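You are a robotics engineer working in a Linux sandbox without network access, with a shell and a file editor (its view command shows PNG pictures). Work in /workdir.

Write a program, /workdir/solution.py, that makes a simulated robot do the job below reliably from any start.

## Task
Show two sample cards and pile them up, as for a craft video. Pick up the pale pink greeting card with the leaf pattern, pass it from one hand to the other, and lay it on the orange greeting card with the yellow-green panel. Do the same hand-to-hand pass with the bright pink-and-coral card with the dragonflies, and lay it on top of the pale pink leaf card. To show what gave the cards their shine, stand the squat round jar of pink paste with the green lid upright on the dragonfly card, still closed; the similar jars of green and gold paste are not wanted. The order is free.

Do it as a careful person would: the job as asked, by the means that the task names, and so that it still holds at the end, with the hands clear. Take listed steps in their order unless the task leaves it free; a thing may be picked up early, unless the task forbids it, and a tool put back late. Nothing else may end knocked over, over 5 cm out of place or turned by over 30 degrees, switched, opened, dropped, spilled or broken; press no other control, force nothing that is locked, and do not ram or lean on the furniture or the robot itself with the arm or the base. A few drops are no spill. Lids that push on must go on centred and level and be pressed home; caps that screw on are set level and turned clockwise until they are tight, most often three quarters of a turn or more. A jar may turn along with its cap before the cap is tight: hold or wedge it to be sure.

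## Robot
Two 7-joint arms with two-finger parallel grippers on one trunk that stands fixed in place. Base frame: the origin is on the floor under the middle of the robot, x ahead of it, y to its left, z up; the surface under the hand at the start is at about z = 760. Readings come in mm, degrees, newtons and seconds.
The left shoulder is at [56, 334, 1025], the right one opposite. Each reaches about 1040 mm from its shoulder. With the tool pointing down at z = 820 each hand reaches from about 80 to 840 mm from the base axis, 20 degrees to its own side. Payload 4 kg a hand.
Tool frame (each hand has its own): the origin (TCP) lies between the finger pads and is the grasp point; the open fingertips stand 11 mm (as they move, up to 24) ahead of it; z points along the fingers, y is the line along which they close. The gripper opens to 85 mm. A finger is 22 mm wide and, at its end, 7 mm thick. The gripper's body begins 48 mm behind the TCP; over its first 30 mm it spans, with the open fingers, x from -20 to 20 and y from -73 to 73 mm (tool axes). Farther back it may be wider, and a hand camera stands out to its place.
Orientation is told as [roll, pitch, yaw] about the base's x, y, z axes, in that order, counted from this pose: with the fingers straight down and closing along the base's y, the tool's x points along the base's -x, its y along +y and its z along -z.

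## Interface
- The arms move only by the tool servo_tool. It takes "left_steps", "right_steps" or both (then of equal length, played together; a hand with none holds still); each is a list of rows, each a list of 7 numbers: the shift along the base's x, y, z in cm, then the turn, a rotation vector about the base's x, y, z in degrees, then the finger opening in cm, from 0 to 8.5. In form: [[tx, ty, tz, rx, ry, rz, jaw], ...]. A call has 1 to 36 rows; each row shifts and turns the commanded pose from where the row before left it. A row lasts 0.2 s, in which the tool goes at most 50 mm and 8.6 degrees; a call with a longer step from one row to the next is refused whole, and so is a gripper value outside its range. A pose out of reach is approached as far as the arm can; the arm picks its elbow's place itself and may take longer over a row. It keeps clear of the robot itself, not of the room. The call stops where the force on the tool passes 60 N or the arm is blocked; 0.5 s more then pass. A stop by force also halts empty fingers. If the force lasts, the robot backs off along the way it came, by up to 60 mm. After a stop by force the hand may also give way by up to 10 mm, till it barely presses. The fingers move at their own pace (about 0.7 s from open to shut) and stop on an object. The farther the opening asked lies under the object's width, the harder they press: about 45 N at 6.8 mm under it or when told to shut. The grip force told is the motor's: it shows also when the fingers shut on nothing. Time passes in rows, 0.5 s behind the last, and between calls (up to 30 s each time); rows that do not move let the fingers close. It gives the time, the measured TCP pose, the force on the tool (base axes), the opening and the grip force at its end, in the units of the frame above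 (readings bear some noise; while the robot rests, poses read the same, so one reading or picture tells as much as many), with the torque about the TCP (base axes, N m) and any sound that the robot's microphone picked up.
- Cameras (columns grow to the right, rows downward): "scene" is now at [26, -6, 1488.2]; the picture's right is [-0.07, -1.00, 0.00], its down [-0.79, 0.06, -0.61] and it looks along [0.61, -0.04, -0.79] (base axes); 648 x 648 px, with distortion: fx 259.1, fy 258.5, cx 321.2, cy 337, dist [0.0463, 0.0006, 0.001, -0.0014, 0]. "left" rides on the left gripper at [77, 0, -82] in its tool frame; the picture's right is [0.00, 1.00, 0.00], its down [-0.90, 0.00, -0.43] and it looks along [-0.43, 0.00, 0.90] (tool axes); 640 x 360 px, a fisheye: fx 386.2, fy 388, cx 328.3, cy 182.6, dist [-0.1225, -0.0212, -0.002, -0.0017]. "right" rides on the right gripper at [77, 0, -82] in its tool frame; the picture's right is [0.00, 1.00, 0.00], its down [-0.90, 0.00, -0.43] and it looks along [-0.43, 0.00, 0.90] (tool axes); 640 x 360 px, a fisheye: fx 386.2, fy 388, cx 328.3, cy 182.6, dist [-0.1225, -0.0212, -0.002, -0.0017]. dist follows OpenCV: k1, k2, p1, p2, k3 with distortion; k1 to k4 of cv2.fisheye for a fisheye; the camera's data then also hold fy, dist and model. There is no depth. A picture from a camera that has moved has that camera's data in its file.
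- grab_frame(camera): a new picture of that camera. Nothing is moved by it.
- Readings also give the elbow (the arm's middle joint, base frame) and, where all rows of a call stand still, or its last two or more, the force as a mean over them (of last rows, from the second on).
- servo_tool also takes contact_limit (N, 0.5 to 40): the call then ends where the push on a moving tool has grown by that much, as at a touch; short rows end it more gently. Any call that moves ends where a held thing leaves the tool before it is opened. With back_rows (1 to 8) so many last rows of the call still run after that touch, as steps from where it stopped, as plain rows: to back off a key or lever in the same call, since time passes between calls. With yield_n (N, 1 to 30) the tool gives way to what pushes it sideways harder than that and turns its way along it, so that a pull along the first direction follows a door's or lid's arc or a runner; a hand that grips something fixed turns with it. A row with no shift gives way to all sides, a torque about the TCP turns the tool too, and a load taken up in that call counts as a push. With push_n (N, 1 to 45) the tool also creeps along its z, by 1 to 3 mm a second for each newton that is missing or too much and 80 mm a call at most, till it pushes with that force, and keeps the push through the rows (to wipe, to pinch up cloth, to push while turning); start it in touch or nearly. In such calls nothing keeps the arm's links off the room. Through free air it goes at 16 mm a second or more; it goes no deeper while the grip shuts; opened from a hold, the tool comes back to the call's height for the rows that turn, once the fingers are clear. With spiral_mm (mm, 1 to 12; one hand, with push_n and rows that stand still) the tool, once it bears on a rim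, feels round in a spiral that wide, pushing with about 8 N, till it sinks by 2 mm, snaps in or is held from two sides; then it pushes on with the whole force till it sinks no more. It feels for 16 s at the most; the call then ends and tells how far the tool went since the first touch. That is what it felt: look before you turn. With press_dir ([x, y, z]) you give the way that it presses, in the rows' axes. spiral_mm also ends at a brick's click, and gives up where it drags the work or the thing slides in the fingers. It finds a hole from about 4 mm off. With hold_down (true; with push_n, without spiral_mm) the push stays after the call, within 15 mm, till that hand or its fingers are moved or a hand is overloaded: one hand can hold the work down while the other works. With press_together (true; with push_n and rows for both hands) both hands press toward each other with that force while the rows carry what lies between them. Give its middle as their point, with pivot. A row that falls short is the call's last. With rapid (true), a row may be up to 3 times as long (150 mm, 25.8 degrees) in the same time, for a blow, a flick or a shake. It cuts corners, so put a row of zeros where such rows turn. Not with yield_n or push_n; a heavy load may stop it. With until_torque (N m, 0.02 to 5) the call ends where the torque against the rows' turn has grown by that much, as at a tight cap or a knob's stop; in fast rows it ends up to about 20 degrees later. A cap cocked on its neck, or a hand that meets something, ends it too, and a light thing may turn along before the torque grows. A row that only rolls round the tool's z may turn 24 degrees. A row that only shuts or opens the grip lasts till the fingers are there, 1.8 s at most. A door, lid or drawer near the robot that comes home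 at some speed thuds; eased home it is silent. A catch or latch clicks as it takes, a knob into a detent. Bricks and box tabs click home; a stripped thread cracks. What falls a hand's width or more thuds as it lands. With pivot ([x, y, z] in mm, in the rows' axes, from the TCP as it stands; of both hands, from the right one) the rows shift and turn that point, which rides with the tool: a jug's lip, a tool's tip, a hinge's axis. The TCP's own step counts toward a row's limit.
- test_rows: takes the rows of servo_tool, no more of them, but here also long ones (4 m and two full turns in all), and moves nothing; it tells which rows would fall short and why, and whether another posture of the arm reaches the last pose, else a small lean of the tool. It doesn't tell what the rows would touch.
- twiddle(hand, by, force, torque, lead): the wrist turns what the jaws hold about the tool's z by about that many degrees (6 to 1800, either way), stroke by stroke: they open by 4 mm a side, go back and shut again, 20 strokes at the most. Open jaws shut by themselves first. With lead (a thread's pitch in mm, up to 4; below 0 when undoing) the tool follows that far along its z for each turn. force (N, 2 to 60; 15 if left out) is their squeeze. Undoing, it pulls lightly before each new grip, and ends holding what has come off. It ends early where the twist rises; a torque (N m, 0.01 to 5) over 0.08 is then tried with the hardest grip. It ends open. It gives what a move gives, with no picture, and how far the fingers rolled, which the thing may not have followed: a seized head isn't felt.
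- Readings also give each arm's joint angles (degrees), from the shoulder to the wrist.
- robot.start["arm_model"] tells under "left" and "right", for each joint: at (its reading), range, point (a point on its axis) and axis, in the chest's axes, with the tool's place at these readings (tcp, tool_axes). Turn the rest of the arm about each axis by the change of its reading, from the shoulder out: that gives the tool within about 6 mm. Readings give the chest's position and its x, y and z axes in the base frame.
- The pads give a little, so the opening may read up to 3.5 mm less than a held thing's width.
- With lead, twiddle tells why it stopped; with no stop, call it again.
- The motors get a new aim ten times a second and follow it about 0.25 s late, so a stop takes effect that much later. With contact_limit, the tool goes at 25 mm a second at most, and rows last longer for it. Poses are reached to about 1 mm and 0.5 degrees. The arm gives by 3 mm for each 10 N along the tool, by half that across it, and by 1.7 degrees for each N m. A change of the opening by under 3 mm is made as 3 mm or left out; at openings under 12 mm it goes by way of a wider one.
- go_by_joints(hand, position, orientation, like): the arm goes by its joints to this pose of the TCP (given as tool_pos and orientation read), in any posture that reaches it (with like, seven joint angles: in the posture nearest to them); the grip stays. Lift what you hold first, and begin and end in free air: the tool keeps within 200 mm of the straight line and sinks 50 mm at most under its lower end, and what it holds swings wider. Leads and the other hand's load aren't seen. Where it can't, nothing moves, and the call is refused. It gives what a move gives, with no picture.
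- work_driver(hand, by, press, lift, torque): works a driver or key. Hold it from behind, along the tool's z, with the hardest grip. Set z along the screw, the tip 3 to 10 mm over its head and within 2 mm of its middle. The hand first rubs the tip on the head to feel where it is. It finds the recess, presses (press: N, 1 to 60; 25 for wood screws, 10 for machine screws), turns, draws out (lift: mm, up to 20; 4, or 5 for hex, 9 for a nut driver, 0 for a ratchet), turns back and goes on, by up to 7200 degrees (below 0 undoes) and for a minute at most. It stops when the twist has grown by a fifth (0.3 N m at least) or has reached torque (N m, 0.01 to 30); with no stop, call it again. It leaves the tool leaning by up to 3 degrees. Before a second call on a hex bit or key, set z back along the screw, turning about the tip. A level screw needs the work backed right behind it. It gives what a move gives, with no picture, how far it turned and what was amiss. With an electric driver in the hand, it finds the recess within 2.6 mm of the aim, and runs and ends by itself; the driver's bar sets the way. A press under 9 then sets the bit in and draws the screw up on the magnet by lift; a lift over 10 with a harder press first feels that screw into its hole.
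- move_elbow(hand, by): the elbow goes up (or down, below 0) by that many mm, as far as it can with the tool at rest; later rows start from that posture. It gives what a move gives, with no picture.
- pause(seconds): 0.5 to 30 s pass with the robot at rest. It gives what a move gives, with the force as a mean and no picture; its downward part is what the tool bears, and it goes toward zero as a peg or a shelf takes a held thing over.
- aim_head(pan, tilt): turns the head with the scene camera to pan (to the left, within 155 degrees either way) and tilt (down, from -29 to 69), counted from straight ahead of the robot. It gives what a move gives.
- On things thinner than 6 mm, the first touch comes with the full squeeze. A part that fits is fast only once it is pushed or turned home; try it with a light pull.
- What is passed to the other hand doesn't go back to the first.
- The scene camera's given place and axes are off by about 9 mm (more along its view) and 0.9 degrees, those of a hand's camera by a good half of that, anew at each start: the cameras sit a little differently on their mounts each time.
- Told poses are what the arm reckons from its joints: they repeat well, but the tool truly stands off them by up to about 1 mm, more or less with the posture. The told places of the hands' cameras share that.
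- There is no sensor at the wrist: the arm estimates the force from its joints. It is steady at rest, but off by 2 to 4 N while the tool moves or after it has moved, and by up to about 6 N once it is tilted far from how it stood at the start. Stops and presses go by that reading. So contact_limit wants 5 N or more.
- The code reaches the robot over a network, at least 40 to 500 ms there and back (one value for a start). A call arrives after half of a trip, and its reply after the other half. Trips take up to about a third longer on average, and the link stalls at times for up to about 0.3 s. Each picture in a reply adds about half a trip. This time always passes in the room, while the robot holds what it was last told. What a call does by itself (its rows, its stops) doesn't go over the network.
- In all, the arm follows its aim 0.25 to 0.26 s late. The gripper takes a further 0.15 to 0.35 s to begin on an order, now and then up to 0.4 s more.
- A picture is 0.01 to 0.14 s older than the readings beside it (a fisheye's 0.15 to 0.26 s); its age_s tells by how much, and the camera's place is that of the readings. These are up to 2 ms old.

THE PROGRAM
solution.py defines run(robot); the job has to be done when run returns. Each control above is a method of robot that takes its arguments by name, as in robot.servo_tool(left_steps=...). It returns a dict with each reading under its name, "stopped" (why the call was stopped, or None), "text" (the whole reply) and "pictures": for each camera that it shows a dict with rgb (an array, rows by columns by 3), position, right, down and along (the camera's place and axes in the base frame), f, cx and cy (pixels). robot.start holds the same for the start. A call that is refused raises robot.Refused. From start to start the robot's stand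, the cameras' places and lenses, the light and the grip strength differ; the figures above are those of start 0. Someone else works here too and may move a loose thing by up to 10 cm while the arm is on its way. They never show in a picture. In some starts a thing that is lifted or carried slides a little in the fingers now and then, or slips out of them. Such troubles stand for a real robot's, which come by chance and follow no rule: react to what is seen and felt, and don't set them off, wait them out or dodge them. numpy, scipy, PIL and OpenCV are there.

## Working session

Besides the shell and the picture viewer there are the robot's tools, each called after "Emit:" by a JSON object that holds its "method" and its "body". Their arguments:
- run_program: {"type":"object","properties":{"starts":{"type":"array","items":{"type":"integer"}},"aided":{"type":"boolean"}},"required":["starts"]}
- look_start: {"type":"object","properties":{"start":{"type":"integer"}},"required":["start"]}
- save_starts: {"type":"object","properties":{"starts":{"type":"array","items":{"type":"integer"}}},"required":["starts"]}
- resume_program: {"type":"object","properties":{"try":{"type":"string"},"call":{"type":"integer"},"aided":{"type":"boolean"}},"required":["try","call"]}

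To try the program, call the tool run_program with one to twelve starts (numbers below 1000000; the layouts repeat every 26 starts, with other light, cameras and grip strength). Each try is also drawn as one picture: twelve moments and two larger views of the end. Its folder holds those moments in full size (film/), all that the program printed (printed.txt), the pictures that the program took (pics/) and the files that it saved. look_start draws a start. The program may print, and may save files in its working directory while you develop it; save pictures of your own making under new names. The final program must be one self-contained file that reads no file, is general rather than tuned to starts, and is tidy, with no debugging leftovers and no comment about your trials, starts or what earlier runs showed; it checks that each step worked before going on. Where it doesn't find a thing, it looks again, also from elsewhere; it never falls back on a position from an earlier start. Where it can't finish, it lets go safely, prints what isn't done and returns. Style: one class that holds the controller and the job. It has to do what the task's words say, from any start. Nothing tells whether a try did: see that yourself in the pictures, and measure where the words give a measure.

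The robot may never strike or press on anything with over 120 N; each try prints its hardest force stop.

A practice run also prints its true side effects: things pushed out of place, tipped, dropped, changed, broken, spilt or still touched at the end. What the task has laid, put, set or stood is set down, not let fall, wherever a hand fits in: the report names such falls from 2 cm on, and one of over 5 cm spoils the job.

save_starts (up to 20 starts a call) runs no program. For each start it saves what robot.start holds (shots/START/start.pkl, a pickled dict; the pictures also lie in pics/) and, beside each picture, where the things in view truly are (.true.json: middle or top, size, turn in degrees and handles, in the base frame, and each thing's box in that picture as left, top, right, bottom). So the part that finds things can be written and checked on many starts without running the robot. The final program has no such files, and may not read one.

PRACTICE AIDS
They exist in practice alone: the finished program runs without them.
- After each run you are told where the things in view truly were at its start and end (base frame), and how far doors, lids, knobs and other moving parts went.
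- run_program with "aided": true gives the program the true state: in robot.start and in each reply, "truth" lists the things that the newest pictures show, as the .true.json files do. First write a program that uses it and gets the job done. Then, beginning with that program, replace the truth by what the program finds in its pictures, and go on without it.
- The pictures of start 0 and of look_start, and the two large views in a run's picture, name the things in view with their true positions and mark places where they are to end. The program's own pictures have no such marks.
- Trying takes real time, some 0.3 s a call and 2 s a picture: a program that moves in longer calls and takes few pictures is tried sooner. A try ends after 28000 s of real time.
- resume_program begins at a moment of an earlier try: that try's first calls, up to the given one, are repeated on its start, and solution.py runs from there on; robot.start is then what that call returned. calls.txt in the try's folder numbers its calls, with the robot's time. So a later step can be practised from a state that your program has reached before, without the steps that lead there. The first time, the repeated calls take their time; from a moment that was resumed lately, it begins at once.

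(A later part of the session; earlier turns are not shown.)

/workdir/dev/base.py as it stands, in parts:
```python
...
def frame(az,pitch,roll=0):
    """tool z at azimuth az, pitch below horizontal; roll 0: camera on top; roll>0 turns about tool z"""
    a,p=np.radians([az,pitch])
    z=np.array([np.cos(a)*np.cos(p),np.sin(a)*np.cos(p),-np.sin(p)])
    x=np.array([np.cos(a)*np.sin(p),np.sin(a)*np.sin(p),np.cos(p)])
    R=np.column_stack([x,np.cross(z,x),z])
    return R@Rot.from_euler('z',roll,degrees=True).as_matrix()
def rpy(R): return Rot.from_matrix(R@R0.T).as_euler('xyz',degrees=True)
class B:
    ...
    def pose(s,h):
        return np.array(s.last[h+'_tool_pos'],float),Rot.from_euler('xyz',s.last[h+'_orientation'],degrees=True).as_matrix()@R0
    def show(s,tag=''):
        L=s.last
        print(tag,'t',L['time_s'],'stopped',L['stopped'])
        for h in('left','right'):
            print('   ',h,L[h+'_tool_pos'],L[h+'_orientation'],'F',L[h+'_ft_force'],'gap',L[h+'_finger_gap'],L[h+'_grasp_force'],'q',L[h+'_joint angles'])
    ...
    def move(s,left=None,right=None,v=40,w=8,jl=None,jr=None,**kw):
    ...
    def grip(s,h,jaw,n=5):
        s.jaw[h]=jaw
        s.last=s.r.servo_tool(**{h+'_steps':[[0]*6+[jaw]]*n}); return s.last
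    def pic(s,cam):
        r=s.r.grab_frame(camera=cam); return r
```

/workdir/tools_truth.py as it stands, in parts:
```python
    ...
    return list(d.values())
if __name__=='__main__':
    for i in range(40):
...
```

Emit:
{"method": "run_program", "body": {"starts": [3], "aided": true}}

```text
start 3: the program ran to its end; ended at 23 s after 20 calls; force stops 0; side effects: none; picture: runs/004_start3/film.png
truly, at the start (base frame, mm): pale pink greeting card middle [500.0, -50.0, 857.0], turned -90.0 degrees; orange greeting card middle [777.0, 112.0, 767.0], turned -111.0 degrees; dragonfly greeting card middle [533.0, 183.0, 847.0], turned -90.0 degrees; pink mousse jar middle [907.0, -9.0, 784.0], turned -88.0 degrees; pale pink greeting card front middle [500.0, -50.0, 859.0], turned to -0.0 degrees (shut 0.0, open 178.0); gift box middle [530.0, -50.0, 808.0], turned -90.0 degrees; yellow blending tool middle [660.0, -155.0, 796.0], turned -90.0 degrees; dragonfly greeting card front middle [533.0, 183.0, 849.0], turned to -0.0 degrees (shut 0.0, open 178.0); wooden stamp middle [635.0, -255.0, 772.0], turned -82.0 degrees; wooden stamp middle [700.0, -240.0, 772.0], turned -96.0 degrees; pink blending tool middle [730.0, -155.0, 796.0], turned -90.0 degrees; wooden card rack middle [530.0, 200.0, 803.0], turned -90.0 degrees; coral dye pad lid middle [706.0, -44.0, 778.0], turned -66.0 degrees; coral dye ink pad middle [706.0, -44.0, 773.0], turned -66.0 degrees; pink dye pad lid middle [689.0, -7.0, 778.0], turned -66.0 degrees; white blending tool middle [800.0, -152.0, 796.0], turned -90.0 degrees
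truly, at the end (base frame, mm): pale pink greeting card middle [500.0, -50.0, 857.0], turned -90.0 degrees; orange greeting card middle [777.0, 112.0, 767.0], turned -111.0 degrees; dragonfly greeting card middle [533.0, 183.0, 847.0], turned -90.0 degrees; pink mousse jar middle [907.0, -9.0, 784.0], turned -88.0 degrees; dragonfly greeting card front middle [533.0, 183.0, 849.0], turned to -0.0 degrees (shut 0.0, open 178.0); wooden card rack middle [530.0, 200.0, 803.0], turned -90.0 degrees; pale pink greeting card front middle [500.0, -50.0, 859.0], turned to -0.0 degrees (shut 0.0, open 178.0); gift box middle [530.0, -50.0, 808.0], turned -90.0 degrees; wooden stamp middle [635.0, -255.0, 772.0], turned -82.0 degrees; yellow blending tool middle [660.0, -155.0, 796.0], turned -90.0 degrees; wooden stamp middle [700.0, -240.0, 772.0], turned -96.0 degrees; pink blending tool middle [730.0, -155.0, 796.0], turned -90.0 degrees; cream card panel middle [695.0, -385.0, 760.0], turned -87.0 degrees; coral dye pad lid middle [706.0, -44.0, 778.0], turned -66.0 degrees; orange card flap middle [735.0, 125.0, 768.0], turned to -0.0 degrees (shut 0.0, open 178.0); pink dye pad lid middle [689.0, -7.0, 778.0], turned -66.0 degrees
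truly, parts that move: pale pink greeting card front turns from 0 (shut) to 178 (open) degrees: -0 at the start, -0 to -0 on the way, -0 at the end; dragonfly greeting card front turns from 0 (shut) to 178 (open) degrees: -0 at the start, -0 to -0 on the way, -0 at the end; orange card flap turns from 0 (shut) to 178 (open) degrees: -0 at the start, -0 to -0 on the way, -0 at the end; leaf folder flap turns from 0 (shut) to 178 (open) degrees: -0 at the start, -0 to -0 on the way, -0 at the end; flower folder flap turns from 0 (shut) to 178 (open) degrees: -0 at the start, -0 to -0 on the way, -0 at the end
ngles', 'left_elbow', 'right_tool_pos', 'right_orientation', 'right_ft_force', 'right_ft_torque', 'right_finger_gap', 'right_grasp_force', 'right_joint angles', 'right_elbow', 'right hand out of reach, approached as far as the arm can', "left joints allow a turn about the tool's z of", "right joints allow a turn about the tool's z of", 'chest position', 'chest axes', 'head pan, tilt', 'truth', 'pictures'])
dict_keys([])
taken
dict_keys(['stopped', 'text', 'taken', 'truth', 'pictures'])
 t 8.1 stopped None
    left [759.8, 101.8, 950.0] [-0.1, 34.7, 159.8] F [-1.1, 1.3, 1.0] gap 85.3 0.1 q [22.5, 41.2, 9.6, 74.9, -15.7, 30.3, 14.0]
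    right [462.0, -236.1, 1039.4] [-0.2, -0.1, 71.8] F [-0.5, 0.0, 0.2] gap 85.3 0.1 q [-25.1, 66.4, -119.8, 88.9, 64.0, 117.5, 175.1]
 t 11.1 stopped None
    left [828.8, 98.4, 879.6] [0.2, 50.3, 125.3] F [-0.4, 1.4, 0.7] gap 85.3 0.2 q [-13.1, 66.4, -41.6, 60.1, -7.9, 29.7, 64.8]
    right [461.8, -236.4, 1039.5] [-0.2, -0.1, 71.8] F [0.0, 0.2, 0.1] gap 85.3 0.1 q [-25.1, 66.4, -119.8, 89.0, 63.9, 117.5, 175.1]
 t 14.9 stopped None
    left [602.1, 299.9, 999.8] [-0.3, 35.0, 159.8] F [-1.4, 1.8, 1.0] gap 85.3 0.1 q [-22.5, 17.7, -22.7, 107.4, -14.5, 24.2, 34.4]
    right [461.8, -236.4, 1039.5] [-0.2, -0.1, 71.8] F [-1.5, 0.5, 1.5] gap 85.3 0.1 q [-25.1, 66.4, -119.8, 89.0, 63.9, 117.4, 175.2]
 t 16.4 stopped None
    left [602.1, 299.9, 1000.0] [-0.3, 35.0, 159.8] F [-1.4, 1.9, 0.9] gap 85.3 0.1 q [-22.5, 17.6, -22.7, 107.5, -14.5, 24.2, 34.4]
    right [461.5, -235.3, 1038.5] [-0.2, -0.1, 72.4] F [0.0, 1.2, -0.2] gap 85.3 0.0 q [-25.0, 66.5, -119.8, 89.1, 64.0, 117.4, 175.4]
 t 17.8 stopped None
    left [602.1, 299.9, 999.9] [-0.3, 35.0, 159.8] F [-1.4, 2.0, 1.0] gap 85.3 0.1 q [-22.5, 17.6, -22.7, 107.5, -14.5, 24.2, 34.4]
    right [461.1, -234.4, 1038.4] [-0.2, -0.1, 72.3] F [1.2, 0.2, -0.7] gap 85.3 0.1 q [-24.9, 66.4, -119.7, 89.1, 63.9, 117.3, 175.3]
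 t 19.2 stopped None
    left [602.2, 299.8, 1000.0] [-0.3, 35.0, 159.8] F [-1.2, 1.9, 1.0] gap 85.3 0.1 q [-22.5, 17.6, -22.7, 107.4, -14.5, 24.2, 34.4]
    right [457.3, -228.5, 1034.5] [-3.0, 1.2, 75.3] F [0.6, -0.4, -0.8] gap 85.3 0.0 q [-23.7, 65.7, -119.2, 91.9, 65.1, 116.9, 175.6]
 t 22.4 stopped None
    left [446.1, 296.6, 995.4] [0.2, 51.2, 160.1] F [-0.1, 2.3, 1.1] gap 85.3 0.1 q [-92.8, 30.6, -101.2, 145.2, -48.3, -15.1, 76.7]
    right [457.5, -228.4, 1034.3] [-3.0, 1.2, 75.3] F [-0.5, 0.3, -1.1] gap 85.3 0.1 q [-23.7, 65.7, -119.2, 91.9, 65.1, 116.9, 175.7]
```

```bash
cd /workdir; ls runs/004_start3 runs/004_start3/pics; head -c 2500 runs/004_start3/printed.txt; cat runs/004_start3/calls.txt | cut -c1-150 | head -8
cat > mont.py <<'E'
import sys,cv2,numpy as np,os
def mont(files,cols=2,scale=1.0,out='tmp/m.png'):
    ims=[]
    for f in files:
        im=cv2.imread(f)
        if im.shape[0]==648: im=im[150:510,4:644]
        im=cv2.resize(im,None,fx=scale,fy=scale,interpolation=cv2.INTER_CUBIC if scale>1 else cv2.INTER_AREA)
        cv2.putText(im,f.replace('runs/','').replace('/pics',''),(5,15),0,0.45,(0,255,255),1)
        ims.append(im)
    h=max(i.shape[0] for i in ims); w=max(i.shape[1] for i in ims)
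    ims=[cv2.copyMakeBorder(i,0,h-i.shape[0],0,w-i.shape[1],0) for i in ims]
    while len(ims)%cols: ims.append(np.zeros_like(ims[0]))
    cv2.imwrite(out,np.vstack([np.hstack(ims[i:i+cols]) for i in range(0,len(ims),cols)]))
if __name__=='__main__':
    mont(sys.argv[3:],int(sys.argv[1]),float(sys.argv[2]))
E
python3 mont.py 2 1.3 $(ls runs/004_start3/pics/*left.png | tail -5 | head -4)
```

```text
runs/004_start3:
calls.txt
film
film.png
pics
printed.txt
solution.py

runs/004_start3/pics:
000_left.json
000_left.png
000_right.json
000_right.png
000_scene.json
000_scene.png
004_left.json
004_left.png
005_scene.json
005_scene.png
007_left.json
007_left.png
010_left.json
010_left.png
012_left.json
012_left.png
015_right.json
015_right.png
017_right.json
017_right.png
019_right.json
019_right.png
022_left.json
022_left.png
023_scene.json
023_scene.png
['Refused', 'start']
1 every row is in reach
-1 left hand would fall short: row 1 (row 1: joint 6, 7 at its end (1 is at the shoulder); short by 1.0 mm and 90.0 degrees; another posture of the arm reaches the last pose)
time_s: 3.3
left_tool_pos: [444.2, 282.8, 1055.9]
left_orientation: [0.0, 0.0, 75.2]
left_ft_force: [-1.6, 0.2, 0.7]
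left_ft_torque: [-0.1, -0.5, 0.14]
left_finger_gap: 85.3
left_grasp_force: 0.0
left_joint angles: [-1.0, 11.5, -9.6, 91.9, 1.9, 76.7, 95.9]
left_elbow: [143.0, 337.0, 1437.0]
right_tool_pos: [462.3, -237.0, 1039.3]
right_orientation: [-0.2, -0.1, 71.8]
right_ft_force: [0.1, 0.1, -1.1]
right_ft_torque: [0.02, -0.05, 0.06]
right_finger_gap: 85.3
right_grasp_force: 0.0
right_joint angles: [-25.1, 66.5, -119.9, 88.9, 64.0, 117.6, 175.2]
right_elbow: [401.1, -506.2, 1198.0]
right hand out of reach, approached as far as the arm can: row 10 (row 10: joint 6, 7 at its end (1 is at the shoulder); short by 3.0 mm and 3.0 degrees)
left joints allow a turn about the tool's z of: [80.0, -280.0]
right joints allow a turn about the tool's z of: [360.0, 0.0]
chest position: [0.2, -0.1, 1024.7]
chest axes: [[1.0, 0.0, -0.0001], [0.0, 1.0, 0.0], [0.0001, 0.0, 1.0]]
head pan, tilt: [18.2, 43.3]
dict_keys(['stopped', 'text', 'time_s', 'left_tool_pos', 'left_orientation', 'left_ft_force', 'left_ft_torque', 'left_finger_gap', 'left_grasp_force', 'left_joint angles', 'left_elbow', 'right_tool_pos', 'right_orientation', 'right_ft_force', 'right_ft_torque', 'right_finger_gap', 'right_grasp_force', 'right_joint angles', 'right_elbow', 'right hand out of reach, approached as far as the arm can', "left joints allow a turn about the tool's z of", "right joints allow a turn about the tool's z of", 'chest position', 'chest axes', 'head pan, tilt', 'truth', 'pictures'])
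dict_keys([])
taken
dict_keys(['stopped', 'text', 'taken', 'truth', 'pictures'])
 t 8.1 stopped None
    left [759.8, 101.8, 950.0] [-0.1, 34.7, 159.8] F [-1.1, 1.3, 1.0] gap 85.3 0.1 q [22.5, 41.2, 9.6, 74.9, -15.7, 30.3, 14.0]
    right [462.0, -236.1, 1039.4] [-0.2, -0.1, 71.8] F [-0.5, 0.0, 0.2] gap 85.3 0.1 q [-25.1, 66.4, -119.8, 88.9, 64.0, 117.5, 175.1]
 t 11.1 stopped None
    left [828.8, 98.4, 879.6] [0.2, 50.3, 125.3] F [-0.4, 1.4, 0.7] gap 85.3 0.2 q [-13.1, 66.4, -41.6, 60.1, -7.9, 29.7, 64.8]
    right [461.8, -236.4, 1039.5] [-0.2, -0.1, 71.8] F [0.0, 0.2, 0.1] gap 85.3 0.1 q [-25.1, 66.4, -119.8, 89.0, 63.9, 117.5, 175.1]
 t 14.9 stopped None
    left [602.1, 299.9, 999.8] [1 0.2 s test_rows
2 0.5 s test_rows
3 3.3 s servo_tool
4 3.6 s grab_frame
5 4.0 s grab_frame
6 8.1 s servo_tool
7 8.4 s grab_frame
8 11.1 s servo_tool
```

View /workdir/tmp/m.png

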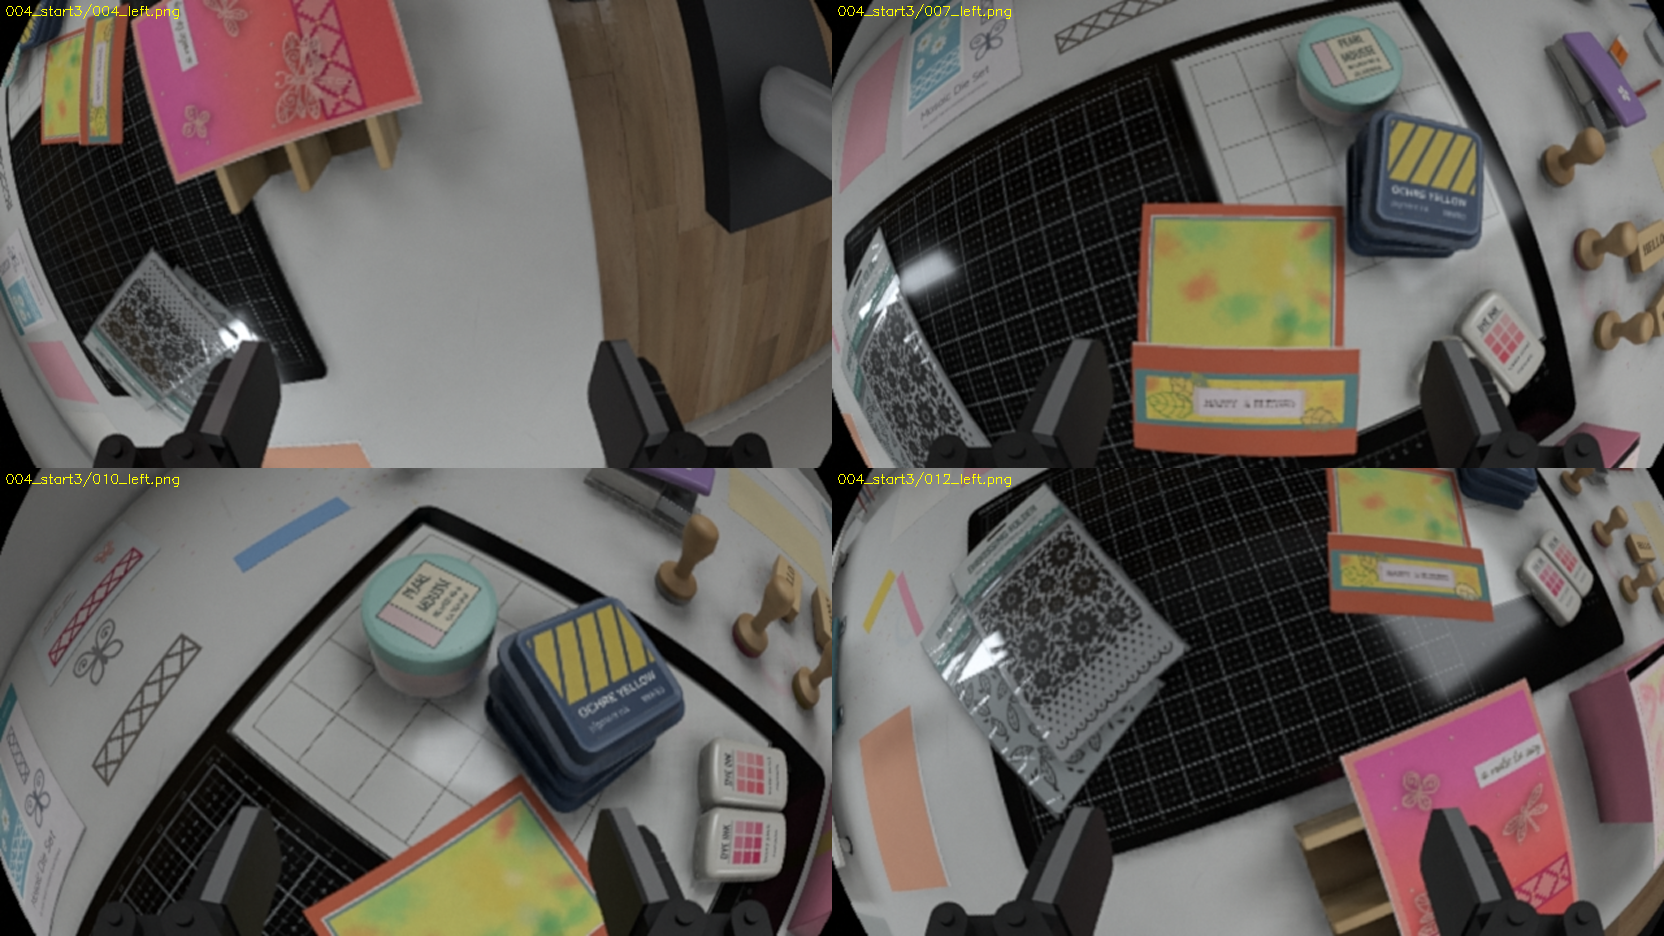

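View /workdir/runs/004_start3/film.png

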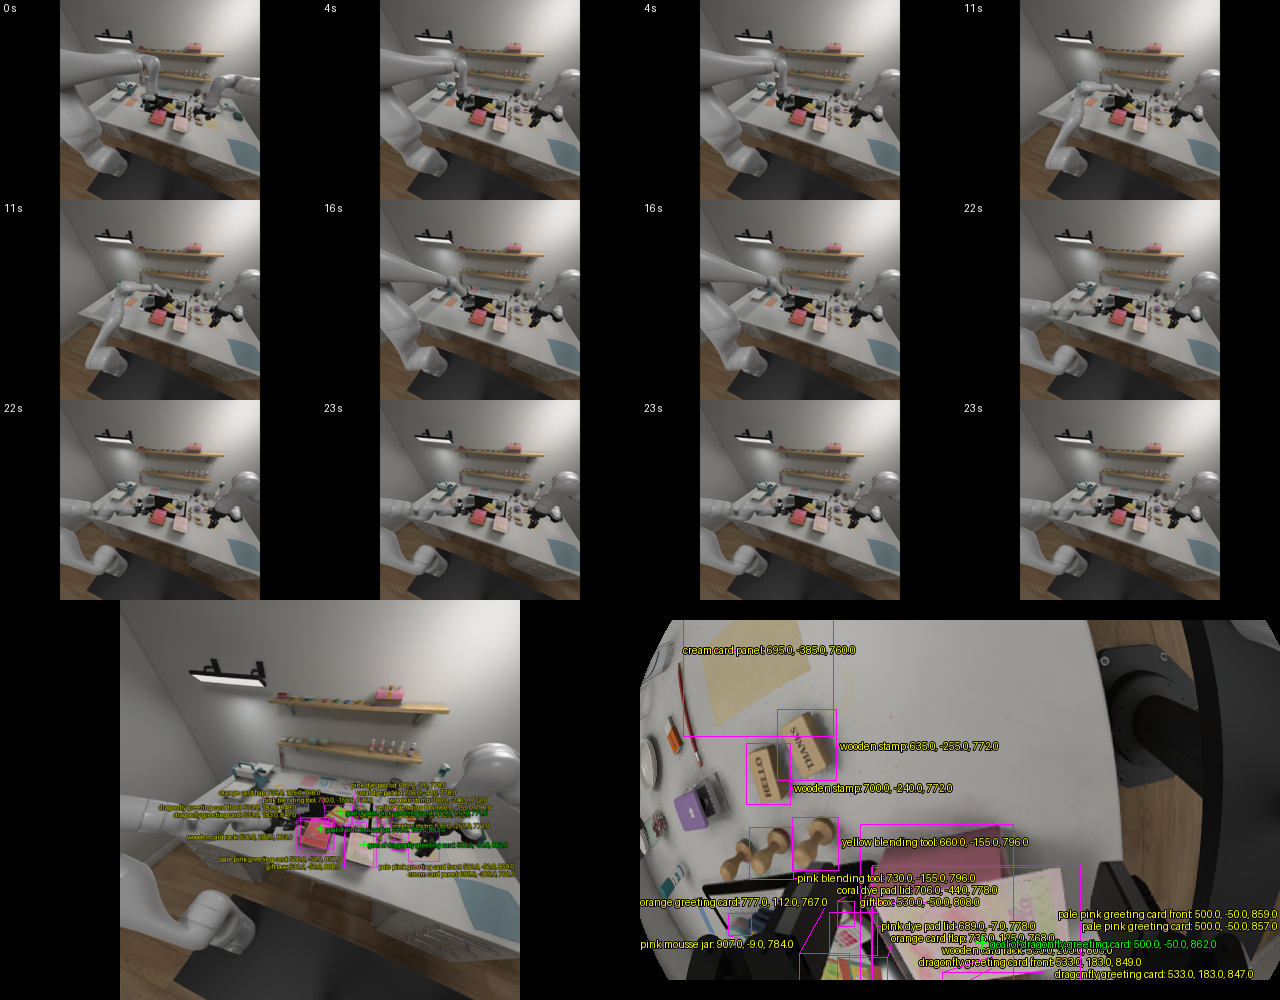

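```bash
cd /workdir; ls runs/004_start3/film; python3 -c "
import cv2,glob
for f in sorted(glob.glob('runs/004_start3/film/*'))[:2]: print(f,cv2.imread(f).shape)"
```

```text
00_0s.png
01_4s.png
02_4s.png
03_11s.png
04_11s.png
05_16s.png
06_16s.png
07_22s.png
08_22s.png
09_23s.png
10_23s.png
11_23s.png
runs/004_start3/film/00_0s.png (400, 640, 3)
runs/004_start3/film/01_4s.png (400, 640, 3)
```

```bash
cd /workdir; cat > dev/cam.py <<'E'
import numpy as np, cv2, json
class Cam:
    def __init__(s,d,rgb=None):
        s.p=np.array(d['position'],float)
        A=np.array([d['right'],d['down'],d['along']],float); u,_,v=np.linalg.svd(A); s.A=u@v
        s.f=np.array([d['f'],d.get('fy',d['f'])]); s.c=np.array([d['cx'],d['cy']]); s.k=np.array(d['dist'],float); s.fish=d['model']=='fisheye'
        s.rgb=rgb if rgb is not None else d.get('rgb')
        s.K=np.array([[s.f[0],0,s.c[0]],[0,s.f[1],s.c[1]],[0,0,1]])
    @staticmethod
    def load(f):
        f=f.replace('.png','').replace('.json','')
        return Cam(json.load(open(f+'.json')),cv2.imread(f+'.png')[:,:,::-1].copy())
    def proj(s,P):
        q=(np.asarray(P,float)-s.p)@s.A.T
        if s.fish:
            r=np.hypot(q[...,0],q[...,1])+1e-9; t=np.arctan2(r,q[...,2]); t2=t*t; k=s.k
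            d=t*(1+t2*(k[0]+t2*(k[1]+t2*(k[2]+t2*k[3]))))/r
            return q[...,:2]*d[...,None]*s.f+s.c
        x=q[...,0]/q[...,2]; y=q[...,1]/q[...,2]; r2=x*x+y*y; k=s.k
        g=1+r2*(k[0]+r2*(k[1]+r2*k[4]))
        return np.stack([x*g+2*k[2]*x*y+k[3]*(r2+2*x*x),y*g+k[2]*(r2+2*y*y)+2*k[3]*x*y],-1)*s.f+s.c
    def ray(s,uv):
        uv=np.array(uv,float).reshape(-1,1,2)
        n=(cv2.fisheye.undistortPoints(uv,s.K,s.k[:4]) if s.fish else cv2.undistortPoints(uv,s.K,s.k)).reshape(-1,2)
        d=np.column_stack([n,np.ones(len(n))])@s.A
        return d/np.linalg.norm(d,axis=1,keepdims=True)
    def onz(s,uv,z):
        d=s.ray(uv); return s.p+d*((z-s.p[2])/d[:,2])[:,None]
    def ortho(s,x0,x1,y0,y1,z,res=0.5):
        X,Y=np.meshgrid(np.arange(x1,x0,-res),np.arange(y1,y0,-res),indexing='ij')
        uv=s.proj(np.stack([X,Y,np.full_like(X,z)],-1)).astype(np.float32)
        return cv2.remap(s.rgb,uv[...,0],uv[...,1],cv2.INTER_CUBIC)
def tri(obs):
    A=np.zeros((3,3));b=np.zeros(3)
    for c,uv in obs:
        d=c.ray(uv)[0]; M=np.eye(3)-np.outer(d,d); A+=M; b+=M@c.p
    return np.linalg.solve(A,b)
E
cat > dev/kin.py <<'E'
import numpy as np, pickle
from scipy.spatial.transform import Rotation as Rot
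S=pickle.load(open('/workdir/shots/0/start.pkl','rb'))
CH=np.array([0,0,1024.8])
def rot(a,t):
    K=np.array([[0,-a[2],a[1]],[a[2],0,-a[0]],[-a[1],a[0],0]]); return np.eye(3)+np.sin(t)*K+(1-np.cos(t))*K@K
class Arm:
    def __init__(s,h):
        m=S['arm_model'][h]; s.at=np.array(m['at']); s.rng=np.array(m['range']); s.pt=np.array(m['point'])+CH
        s.ax=np.array(m['axis']); s.ax/=np.linalg.norm(s.ax,axis=1,keepdims=True); s.tcp=np.array(m['tcp'])+CH
        u,_,v=np.linalg.svd(np.array(m['tool_axes']).T); s.R=u@v
    def fk(s,q):
        R=np.eye(3);t=np.zeros(3);P=[];A=[]
        for i in range(7):
            P.append(R@s.pt[i]+t);A.append(R@s.ax[i])
            r=rot(s.ax[i],np.radians(q[i]-s.at[i])); t=t+R@(s.pt[i]-r@s.pt[i]); R=R@r
        return R@s.tcp+t,R@s.R,np.array(P),np.array(A)
    def ik(s,p,R,q,it=60):
        q=np.array(q,float)
        for _ in range(it):
            t,Q,P,A=s.fk(q)
            e=np.r_[(p-t)/300,Rot.from_matrix(R@Q.T).as_rotvec()]
            if np.linalg.norm(e)<1e-3: return q,True
            J=np.vstack([np.cross(A,t-P).T/300,A.T])
            dq=np.degrees(J.T@np.linalg.solve(J@J.T+1e-3*np.eye(6),e)); m=np.abs(dq).max()
            if m>20: dq*=20/m
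            q=np.clip(q+dq,s.rng[:,0],s.rng[:,1])
        return q,False
    def margin(s,q): return np.minimum(q-s.rng[:,0],s.rng[:,1]-q).min()
    def sols(s,p,R,n=30,seed=0):
        g=np.random.default_rng(seed);out=[]
        for i in range(n):
            q0=g.uniform(s.rng[:,0],s.rng[:,1])*0.8; q0[1]=abs(q0[1])
            q,ok=s.ik(np.array(p,float),R,q0)
            if ok and q[1]>0: out.append(q)
        return out
ARM={h:Arm(h) for h in('left','right')}
E
python3 - <<'E'
import sys; sys.path.insert(0,'dev')
from cam import *
a=Cam.load('runs/004_start3/pics/007_left'); b=Cam.load('runs/004_start3/pics/010_left')
def A(x,y): return ((x-832)/1.3,y/1.3)
def Bb(x,y): return (x/1.3,(y-468)/1.3)
for n,p,q in [('lab1',A(1393,121),Bb(527,638)),('lab2',A(1477,139),Bb(610,606)),('lab3',A(1473,190),Bb(660,660)),('lab4',A(1386,173),Bb(566,704)),('orange FR',A(1343,205),Bb(520,780)),('orange FL',A(1143,203),Bb(305,912))]:
    print(n,tri([(a,p),(b,q)]).round(1))
ims=[]
for z in (766,802,828):
    row=[]
    for c in (a,b):
        o=c.ortho(740,960,-100,120,z,0.5)[:,:,::-1].copy()
        for x in range(740,961,20): cv2.line(o,(0,(960-x)*2),(8,(960-x)*2),(0,255,255),1); cv2.putText(o,str(x),(10,(960-x)*2+4),0,0.35,(0,255,255),1)
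        for y in range(-100,121,20): cv2.line(o,((120-y)*2,0),((120-y)*2,8),(0,255,255),1); cv2.putText(o,str(y),((120-y)*2-8,20),0,0.35,(0,255,255),1)
        cv2.circle(o,((120+9)*2,(960-907)*2),66,(0,0,255),1)
        row.append(o)
    ims.append(np.vstack(row))
cv2.imwrite('tmp/m.png',np.hstack(ims))
E
```

```text
lab1 [852.3 -14.  803. ]
lab2 [828.2 -70.7 789.3]
lab3 [795.6 -34.9 818.1]
lab4 [823.    6.  807.5]
orange FR [823.6  21.6 744.5]
orange FL [869.2 142.4 753. ]
```

View /workdir/tmp/m.png

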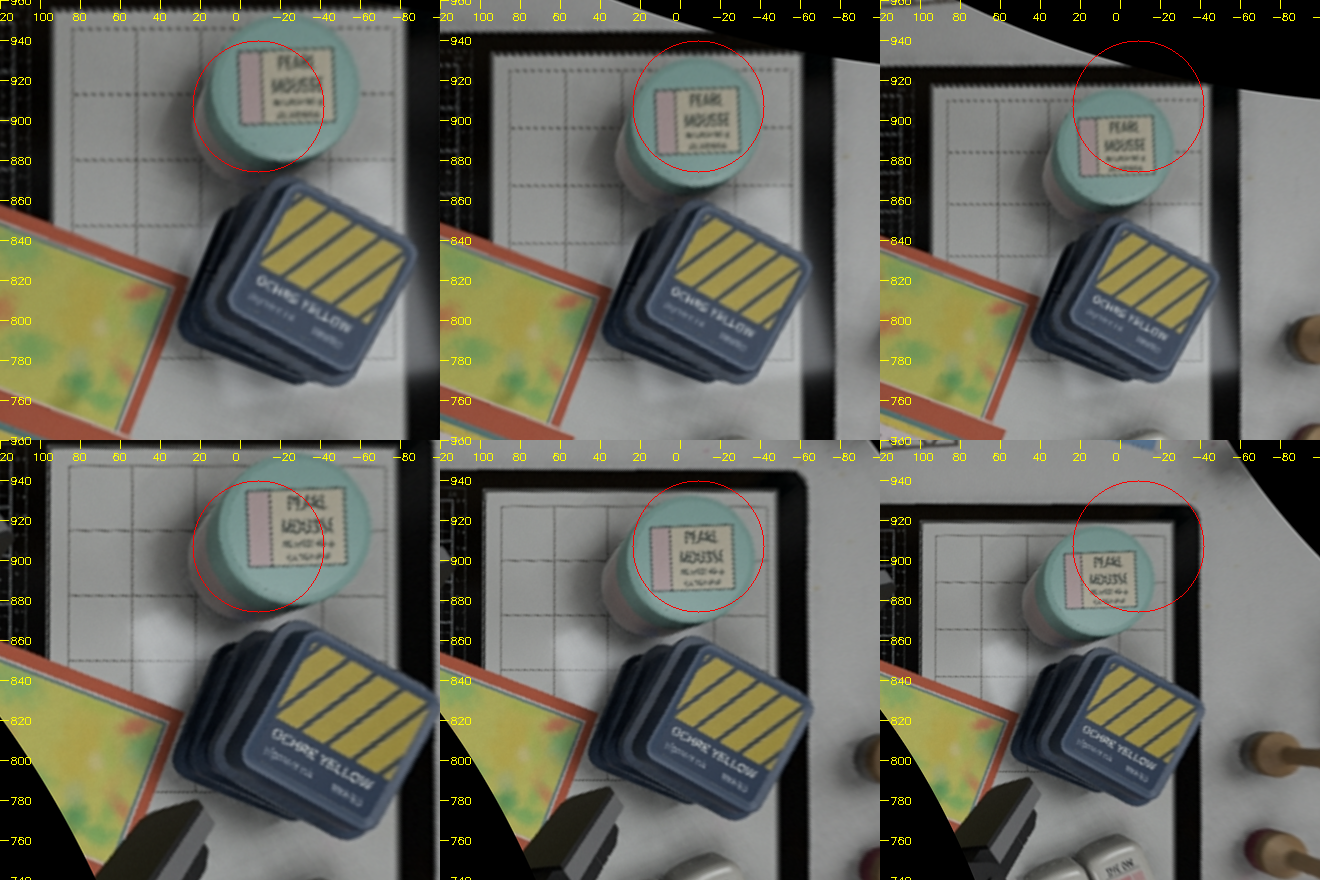

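```bash
cd /workdir; python3 - <<'E'
import sys; sys.path.insert(0,'dev')
from cam import *
c=Cam.load('shots/5/pics/000_scene')
o=c.ortho(-150,1150,-750,750,760,1.7)[:,:,::-1].copy()
for x in range(-100,1151,100): cv2.putText(o,'-'+str(x),(0,int((1150-x)/1.7)+4),0,0.4,(0,255,255),1)
for y in range(-700,751,100): cv2.putText(o,'|'+str(y),(int((750-y)/1.7),12),0,0.4,(0,255,255),1)
cv2.imwrite('tmp/m.png',o)
from kin import *
exec(open('dev/base.py').read())
A=ARM['right']
np.set_printoptions(suppress=True,linewidth=200)
for name,p in [('paleC',(370,-150,858)),('paleB',(370,-100,858)),('paleA',(420,-50,858)),('dragC',(395,60,848)),('dragB',(395,110,848)),('dragA',(445,160,848))]:
  for az in (0,20,40,60,90):
    R=frame(az,0,90)
    best=None
    for roll in (90,-90):
        ss=A.sols(p,frame(az,0,roll),12)
        if ss:
            q=max(ss,key=lambda q:min(A.margin(q),25)+0.01*A.fk(q)[2][3][2])
            print(name,az,roll,q.round(),'elbow',A.fk(q)[2][3].round(),'m',A.margin(q).round())
            break
    else: print(name,az,'none')
E
```

```text
paleC 0 90 [  82.   86.   -8.  144.  -91. -101. -140.] elbow [ 125.   85. 1057.] m 1.0
paleC 20 none
paleC 40 none
paleC 60 90 [-44.  87. -14. 144. -92.  71. 141.] elbow [ 358. -626. 1045.] m 1.0
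paleC 90 90 [-24.  70.  -2. 121. -67.  84. 100.] elbow [ 419. -498. 1166.] m 24.0
paleB 0 90 [  78.   79.  -13.  137.  -89. -106. -125.] elbow [ 155.   72. 1103.] m 8.0
paleB 20 none
paleB 40 none
paleB 60 none
paleB 90 90 [-21.  71.  -8. 123. -74.  79. 102.] elbow [ 431. -477. 1159.] m 22.0
paleA 0 90 [126.  98.  57. 130.  94.  22.  60.] elbow [-179.   11.  964.] m 15.0
paleA 20 90 [  70.   84.    2.  144.  -59. -117. -130.] elbow [ 207.   61. 1071.] m 0.0
paleA 40 none
paleA 60 90 [ -24.   88.  -28.  140. -116.   78.  143.] elbow [ 443. -504. 1039.] m 5.0
paleA 90 90 [-13.  71. -10. 116. -82.  79.  95.] elbow [ 446. -423. 1165.] m 29.0
dragC 0 90 [117.  82.  43. 111.  72.  47.  95.] elbow [-126.   43. 1080.] m 34.0
dragC 20 90 [ 126.   97.   55.  129.  -61.  -37. -143.] elbow [-181.   10.  967.] m 16.0
dragC 40 90 [ 103.   96.   42.  140.  -44.  -89. -156.] elbow [-26.  79. 979.] m 5.0
dragC 60 90 [  -9.  102.  -45.  137. -134.   81.  161.] elbow [ 467. -404.  945.] m 8.0
dragC 90 90 [ -5.  76. -23. 118. -96.  68. 104.] elbow [ 466. -371. 1129.] m 27.0
dragB 0 90 [114.  80.  40. 102.  70.  53. 104.] elbow [-100.   53. 1095.] m 43.0
dragB 20 90 [  84.   72.    3.  120.  -64.  -93. -101.] elbow [ 105.   67. 1156.] m 24.0
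dragB 40 90 [ 109.   94.   48.  133.  -42.  -75. -153.] elbow [-73.  68. 993.] m 12.0
dragB 60 90 [   3.   97.  -46.  133. -141.   87.  155.] elbow [ 478. -318.  977.] m 12.0
dragB 90 90 [ 16.  72.  -6. 116.  71. -87. -81.] elbow [ 445. -222. 1158.] m 29.0
dragA 0 90 [106.  81.  41.  91.  71.  53. 111.] elbow [ -49.   72. 1087.] m 45.0
dragA 20 90 [ 88.  72.  16. 110. -62. -77. -98.] elbow [  80.   70. 1153.] m 35.0
dragA 40 90 [ 105.   92.   54.  123.  -36.  -68. -149.] elbow [ -40.   78. 1002.] m 22.0
dragA 60 90 [  18.   81.  -32.  122. -150.   90.  127.] elbow [ 456. -206. 1097.] m 23.0
dragA 90 90 [ 26.  71.   1. 104.  65. -89. -95.] elbow [ 421. -162. 1161.] m 28.0
```

View /workdir/tmp/m.png

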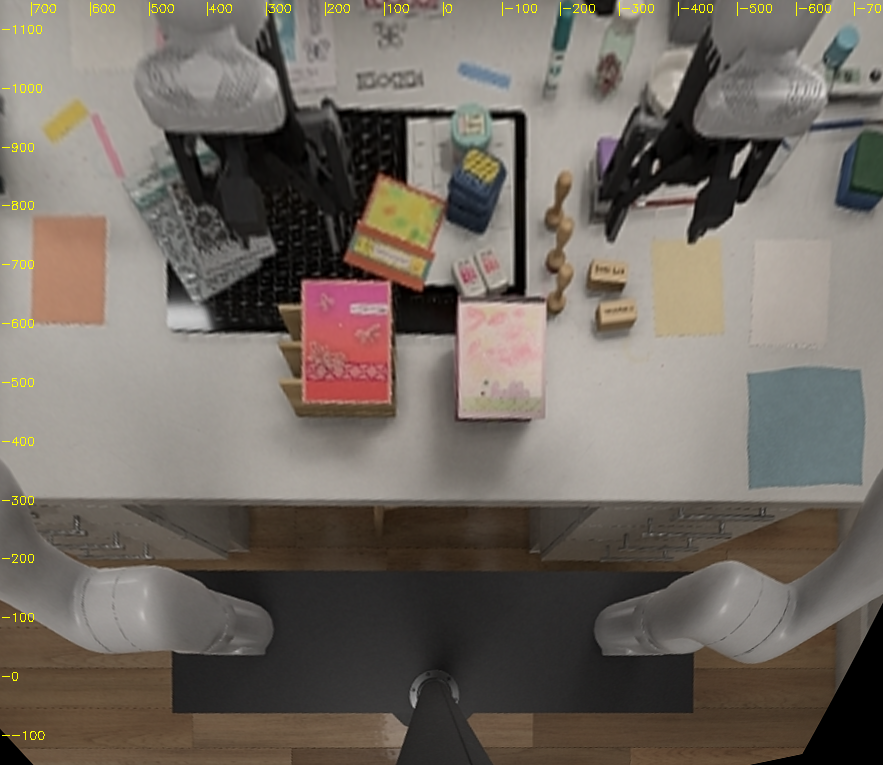

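```bash
cd /workdir; cat > dev/k2.py <<'E'
import sys; sys.path.insert(0,'/workdir/dev')
from kin import *
exec(open('/workdir/dev/base.py').read())
np.set_printoptions(suppress=True,linewidth=200)
def track(h,q,way,verbose=True):
    A=ARM[h]; q=np.array(q,float); p,R=A.fk(q)[:2]; mid=A.rng.mean(1); half=(A.rng[:,1]-A.rng[:,0])/2
    for name,p1,R1 in way:
        p1=np.array(p1,float); rv=Rot.from_matrix(R1@R.T).as_rotvec(); n=int(max(np.linalg.norm(p1-p)/15,np.degrees(np.linalg.norm(rv))/3))+1
        okk=True; mm=999
        for i in range(1,n+1):
            q,ok=A.ik(p+(p1-p)*i/n,Rot.from_rotvec(rv*i/n).as_matrix()@R,q); okk&=ok; mm=min(mm,A.margin(q))
        p,R=p1,R1
        if verbose: print(h,name,okk,q.round(),'elbow',A.fk(q)[2][3].round(),'min margin',round(mm))
    return q
if __name__=='__main__':
    R_=ARM['right'];L_=ARM['left']
    for h,p,R in [('right',(390,-150,858),frame(90,0,-90)),('right',(400,90,848),frame(62,0,-90)),('right',(400,-50,950),frame(90,0,-90)),('left',(430,50,950),frame(-70,0,90)),('left',(758,173,790),frame(-87,33,100))]:
        ss=ARM[h].sols(p,R,40)
        ss.sort(key=lambda q:-ARM[h].fk(q)[2][3][2])
        print(h,p); seen=set()
        for q in ss:
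            if q[5]>0 and 'p' not in seen or q[5]<0 and 'n' not in seen:
                seen.add('p' if q[5]>0 else 'n'); print('   ',q.round(),ARM[h].fk(q)[2][3].round())
    track('right',R_.at,[('a',(420,-250,1000),frame(90,45,-90)),('b',(390,-250,858),frame(90,0,-90))])
    track('left',L_.at,[('a',(420,250,1000),frame(-90,45,90)),('b',(430,150,950),frame(-70,0,90)),('c',(758,173,790),frame(-87,33,100))])
E
python3 dev/k2.py
```

```text
right (390, -150, 858)
    [-29.  71.  -9. 117. -65.  79. -87.] [ 404. -527. 1165.]
    [   2.   75.   30.  118.  103. -117.  106.] [ 467. -322. 1130.]
right (400, 90, 848)
    [  34.   78.   -3.  134. -149.  117.  -71.] [ 404. -104. 1113.]
    [  34.   78.   -3.  134.   31. -117.  108.] [ 404. -104. 1113.]
right (400, -50, 950)
    [ -2.  55.   5. 126. -86.  94. -89.] [ 406. -345. 1264.]
    [  15.   59.   28.  126.   91. -113.   92.] [ 410. -241. 1241.]
left (430, 50, 950)
    [  0.  57.   3. 139.  73. -98. 105.] [ 415.  335. 1251.]
    [  -8.   58.   -7.  139. -107.   89.  -72.] [ 412.  387. 1248.]
left (758, 173, 790)
    [ -7.  79.   5.  38. 117. -81.  37.] [ 469.  387. 1104.]
    [  -7.   79.    4.   39.  -62.   81. -143.] [ 469.  389. 1104.]
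right a True [-69.  46. -80. 108.   0.  56. 175.] elbow [ 159. -612. 1321.] min margin 0
right b True [-81. 119. -85. 108.  31.  63. 175.] elbow [ 110. -699.  828.] min margin 0
left a True [-69.  52. -86. 108.   9.  57. 166.] elbow [ 166.  640. 1289.] min margin 9
left b True [-71. 102. -79. 134.  22.   6. 175.] elbow [186. 723. 941.] min margin 0
left c False [ -20.  106. -126.   37.   73.   83.  175.] elbow [437. 482. 914.] min margin 0
```

```bash
cd /workdir; cat >> dev/base.py <<'E'
    def joints(s,h,p,R,like):
        s.last=s.r.go_by_joints(hand=h,position=[float(x) for x in p],orientation=[float(x) for x in rpy(R)],like=[float(x) for x in like]); return s.last
    def truth(s,cam='scene',pr=('greeting','jar')):
        r=s.r.grab_frame(camera=cam); T={}
        for t in r['truth']:
            T[t['name']]=t
            if any(k in t['name'] for k in pr): print('      T',t['name'],t['centre'],t.get('yaw'),t.get('tilt'),t.get('now'),t.get('foot_top_z'))
        return T
def Rz(a): return Rot.from_euler('z',a,degrees=True).as_matrix()
def Rx(a): return Rot.from_euler('x',a,degrees=True).as_matrix()
def Ry(a): return Rot.from_euler('y',a,degrees=True).as_matrix()
E
cat > dev/e2.py <<'E'
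def cardpose(t): return np.array(t['centre'],float)+[0,0,1.0],Rz(t['yaw']+90)
def run(robot):
    b=B(robot)
    T={}
    for t in robot.start['truth']: T[t['name']]=t
    b.last=robot.aim_head(pan=0,tilt=48)
    b.joints('right',(420,-300,1000),frame(90,30,-90),[-29,50,-9,117,-65,79,-87]); b.show('r')
    b.joints('left',(520,300,1020),frame(-70,30,90),[-8,45,-7,120,-90,80,-80]); b.show('l')
    T.update(b.truth())
    O,Ro=cardpose(T['orange greeting card'])
    top=768.5
    for name,L,W,az,tipx,tipy in [('pale pink greeting card',169,129,90,24,38),('dragonfly greeting card',181,133,62,13,40)]:
        C,F=cardpose(T[name])
        Rt=F@frame(az,0,-90); z=Rt[:,2]
        tip=C+F@[-L/2+tipx,-W/2+tipy,0]; P=tip-24*z
        b.move(right=[(P-90*z+[0,0,110],Rt)],jr=3.5); b.show('above')
        b.move(right=[(P-90*z,Rt)],v=25); b.show('pre'); b.pic('right')
        b.move(right=[(P,Rt)],v=15); b.show('in'); b.pic('right')
        b.grip('right',0); b.show('shut'); b.pic('right'); b.truth(pr=(name,))
        p,R=b.pose('right'); rel=R.T@(C-p); relR=R.T@F
        b.move(right=[(P+[0,0,110],Rt)],v=20); b.show('lift')
        H=np.array([600,0,980.]); FH=Rz(-5)
        Rr=FH@relR.T; b.move(right=[(H-Rr@rel,Rr)],v=30); b.show('H'); b.truth(pr=(name,)); b.pic('left')
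        d=22
        Rl=FH@frame(-90+d,0,90); z=Rl[:,2]; tip=H+FH@[-25,W/2-24,0]; P=tip-24*z
        b.move(left=[(P-80*z,Rl)],jl=3.5); b.show('lpre'); b.pic('left')
        b.move(left=[(P,Rl)],v=15); b.grip('left',0); b.show('both'); b.truth(pr=(name,))
        b.grip('right',3.5); p,R=b.pose('right'); b.move(right=[(p-80*R[:,2],R)],v=20); b.show('passed'); b.truth(pr=(name,))
        p,R=b.pose('left'); rel=R.T@(H-p); relR=R.T@FH
        b.move(right=[((600,-200,1000),frame(70,40,-90))]); b.pic('right')
        goal=O+Ro@[-(L-157)/2,(W-127)/2+5,0]; 
        def toolat(tilt,lift):
            Fc=Ro@Rx(tilt); edge=goal+Ro@[0,-W/2,0]; edge[2]=top+lift
            c=edge+Fc@[0,W/2,1]; R=Fc@relR.T; return c-R@rel,R
        b.move(left=[toolat(15,120),toolat(35,50)],v=30); b.show('over')
        b.move(right=[((660,-100,900),frame(45,25,0))]); b.pic('right')
        b.move(left=[toolat(35,2)],v=10); b.show('down'); b.truth('right',pr=(name,))
        b.grip('left',2.8); b.show('open'); b.truth('right',pr=(name,))
        p,R=b.pose('left')
        # lower along the arc of the card's edge
        way=[]
        for a in (28,21,14,8.5):
            dv=W*(np.cos(np.radians(a))-np.cos(np.radians(35))); dz=W*(np.sin(np.radians(a))-np.sin(np.radians(35)))
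            way.append((p+Ro@[0,dv,dz-2+5*(35-a)/27],R))
        b.move(left=way,v=6,contact_limit=8); b.show('low'); b.truth('right',pr=(name,))
        p,R=b.pose('left'); b.move(left=[(p+Ro@[0,30,0],R)],v=5); b.show('out'); b.truth('right',pr=('greeting',))
        b.move(left=[(p+Ro@[0,60,60],R),((560,250,1000),frame(-70,20,90))],right=[((560,-200,1000),frame(70,20,-90))]); b.show('away')
        top+=2.7
    b.truth()
E
cat dev/base.py dev/e2.py > solution.py
```

```text
(no output)
```

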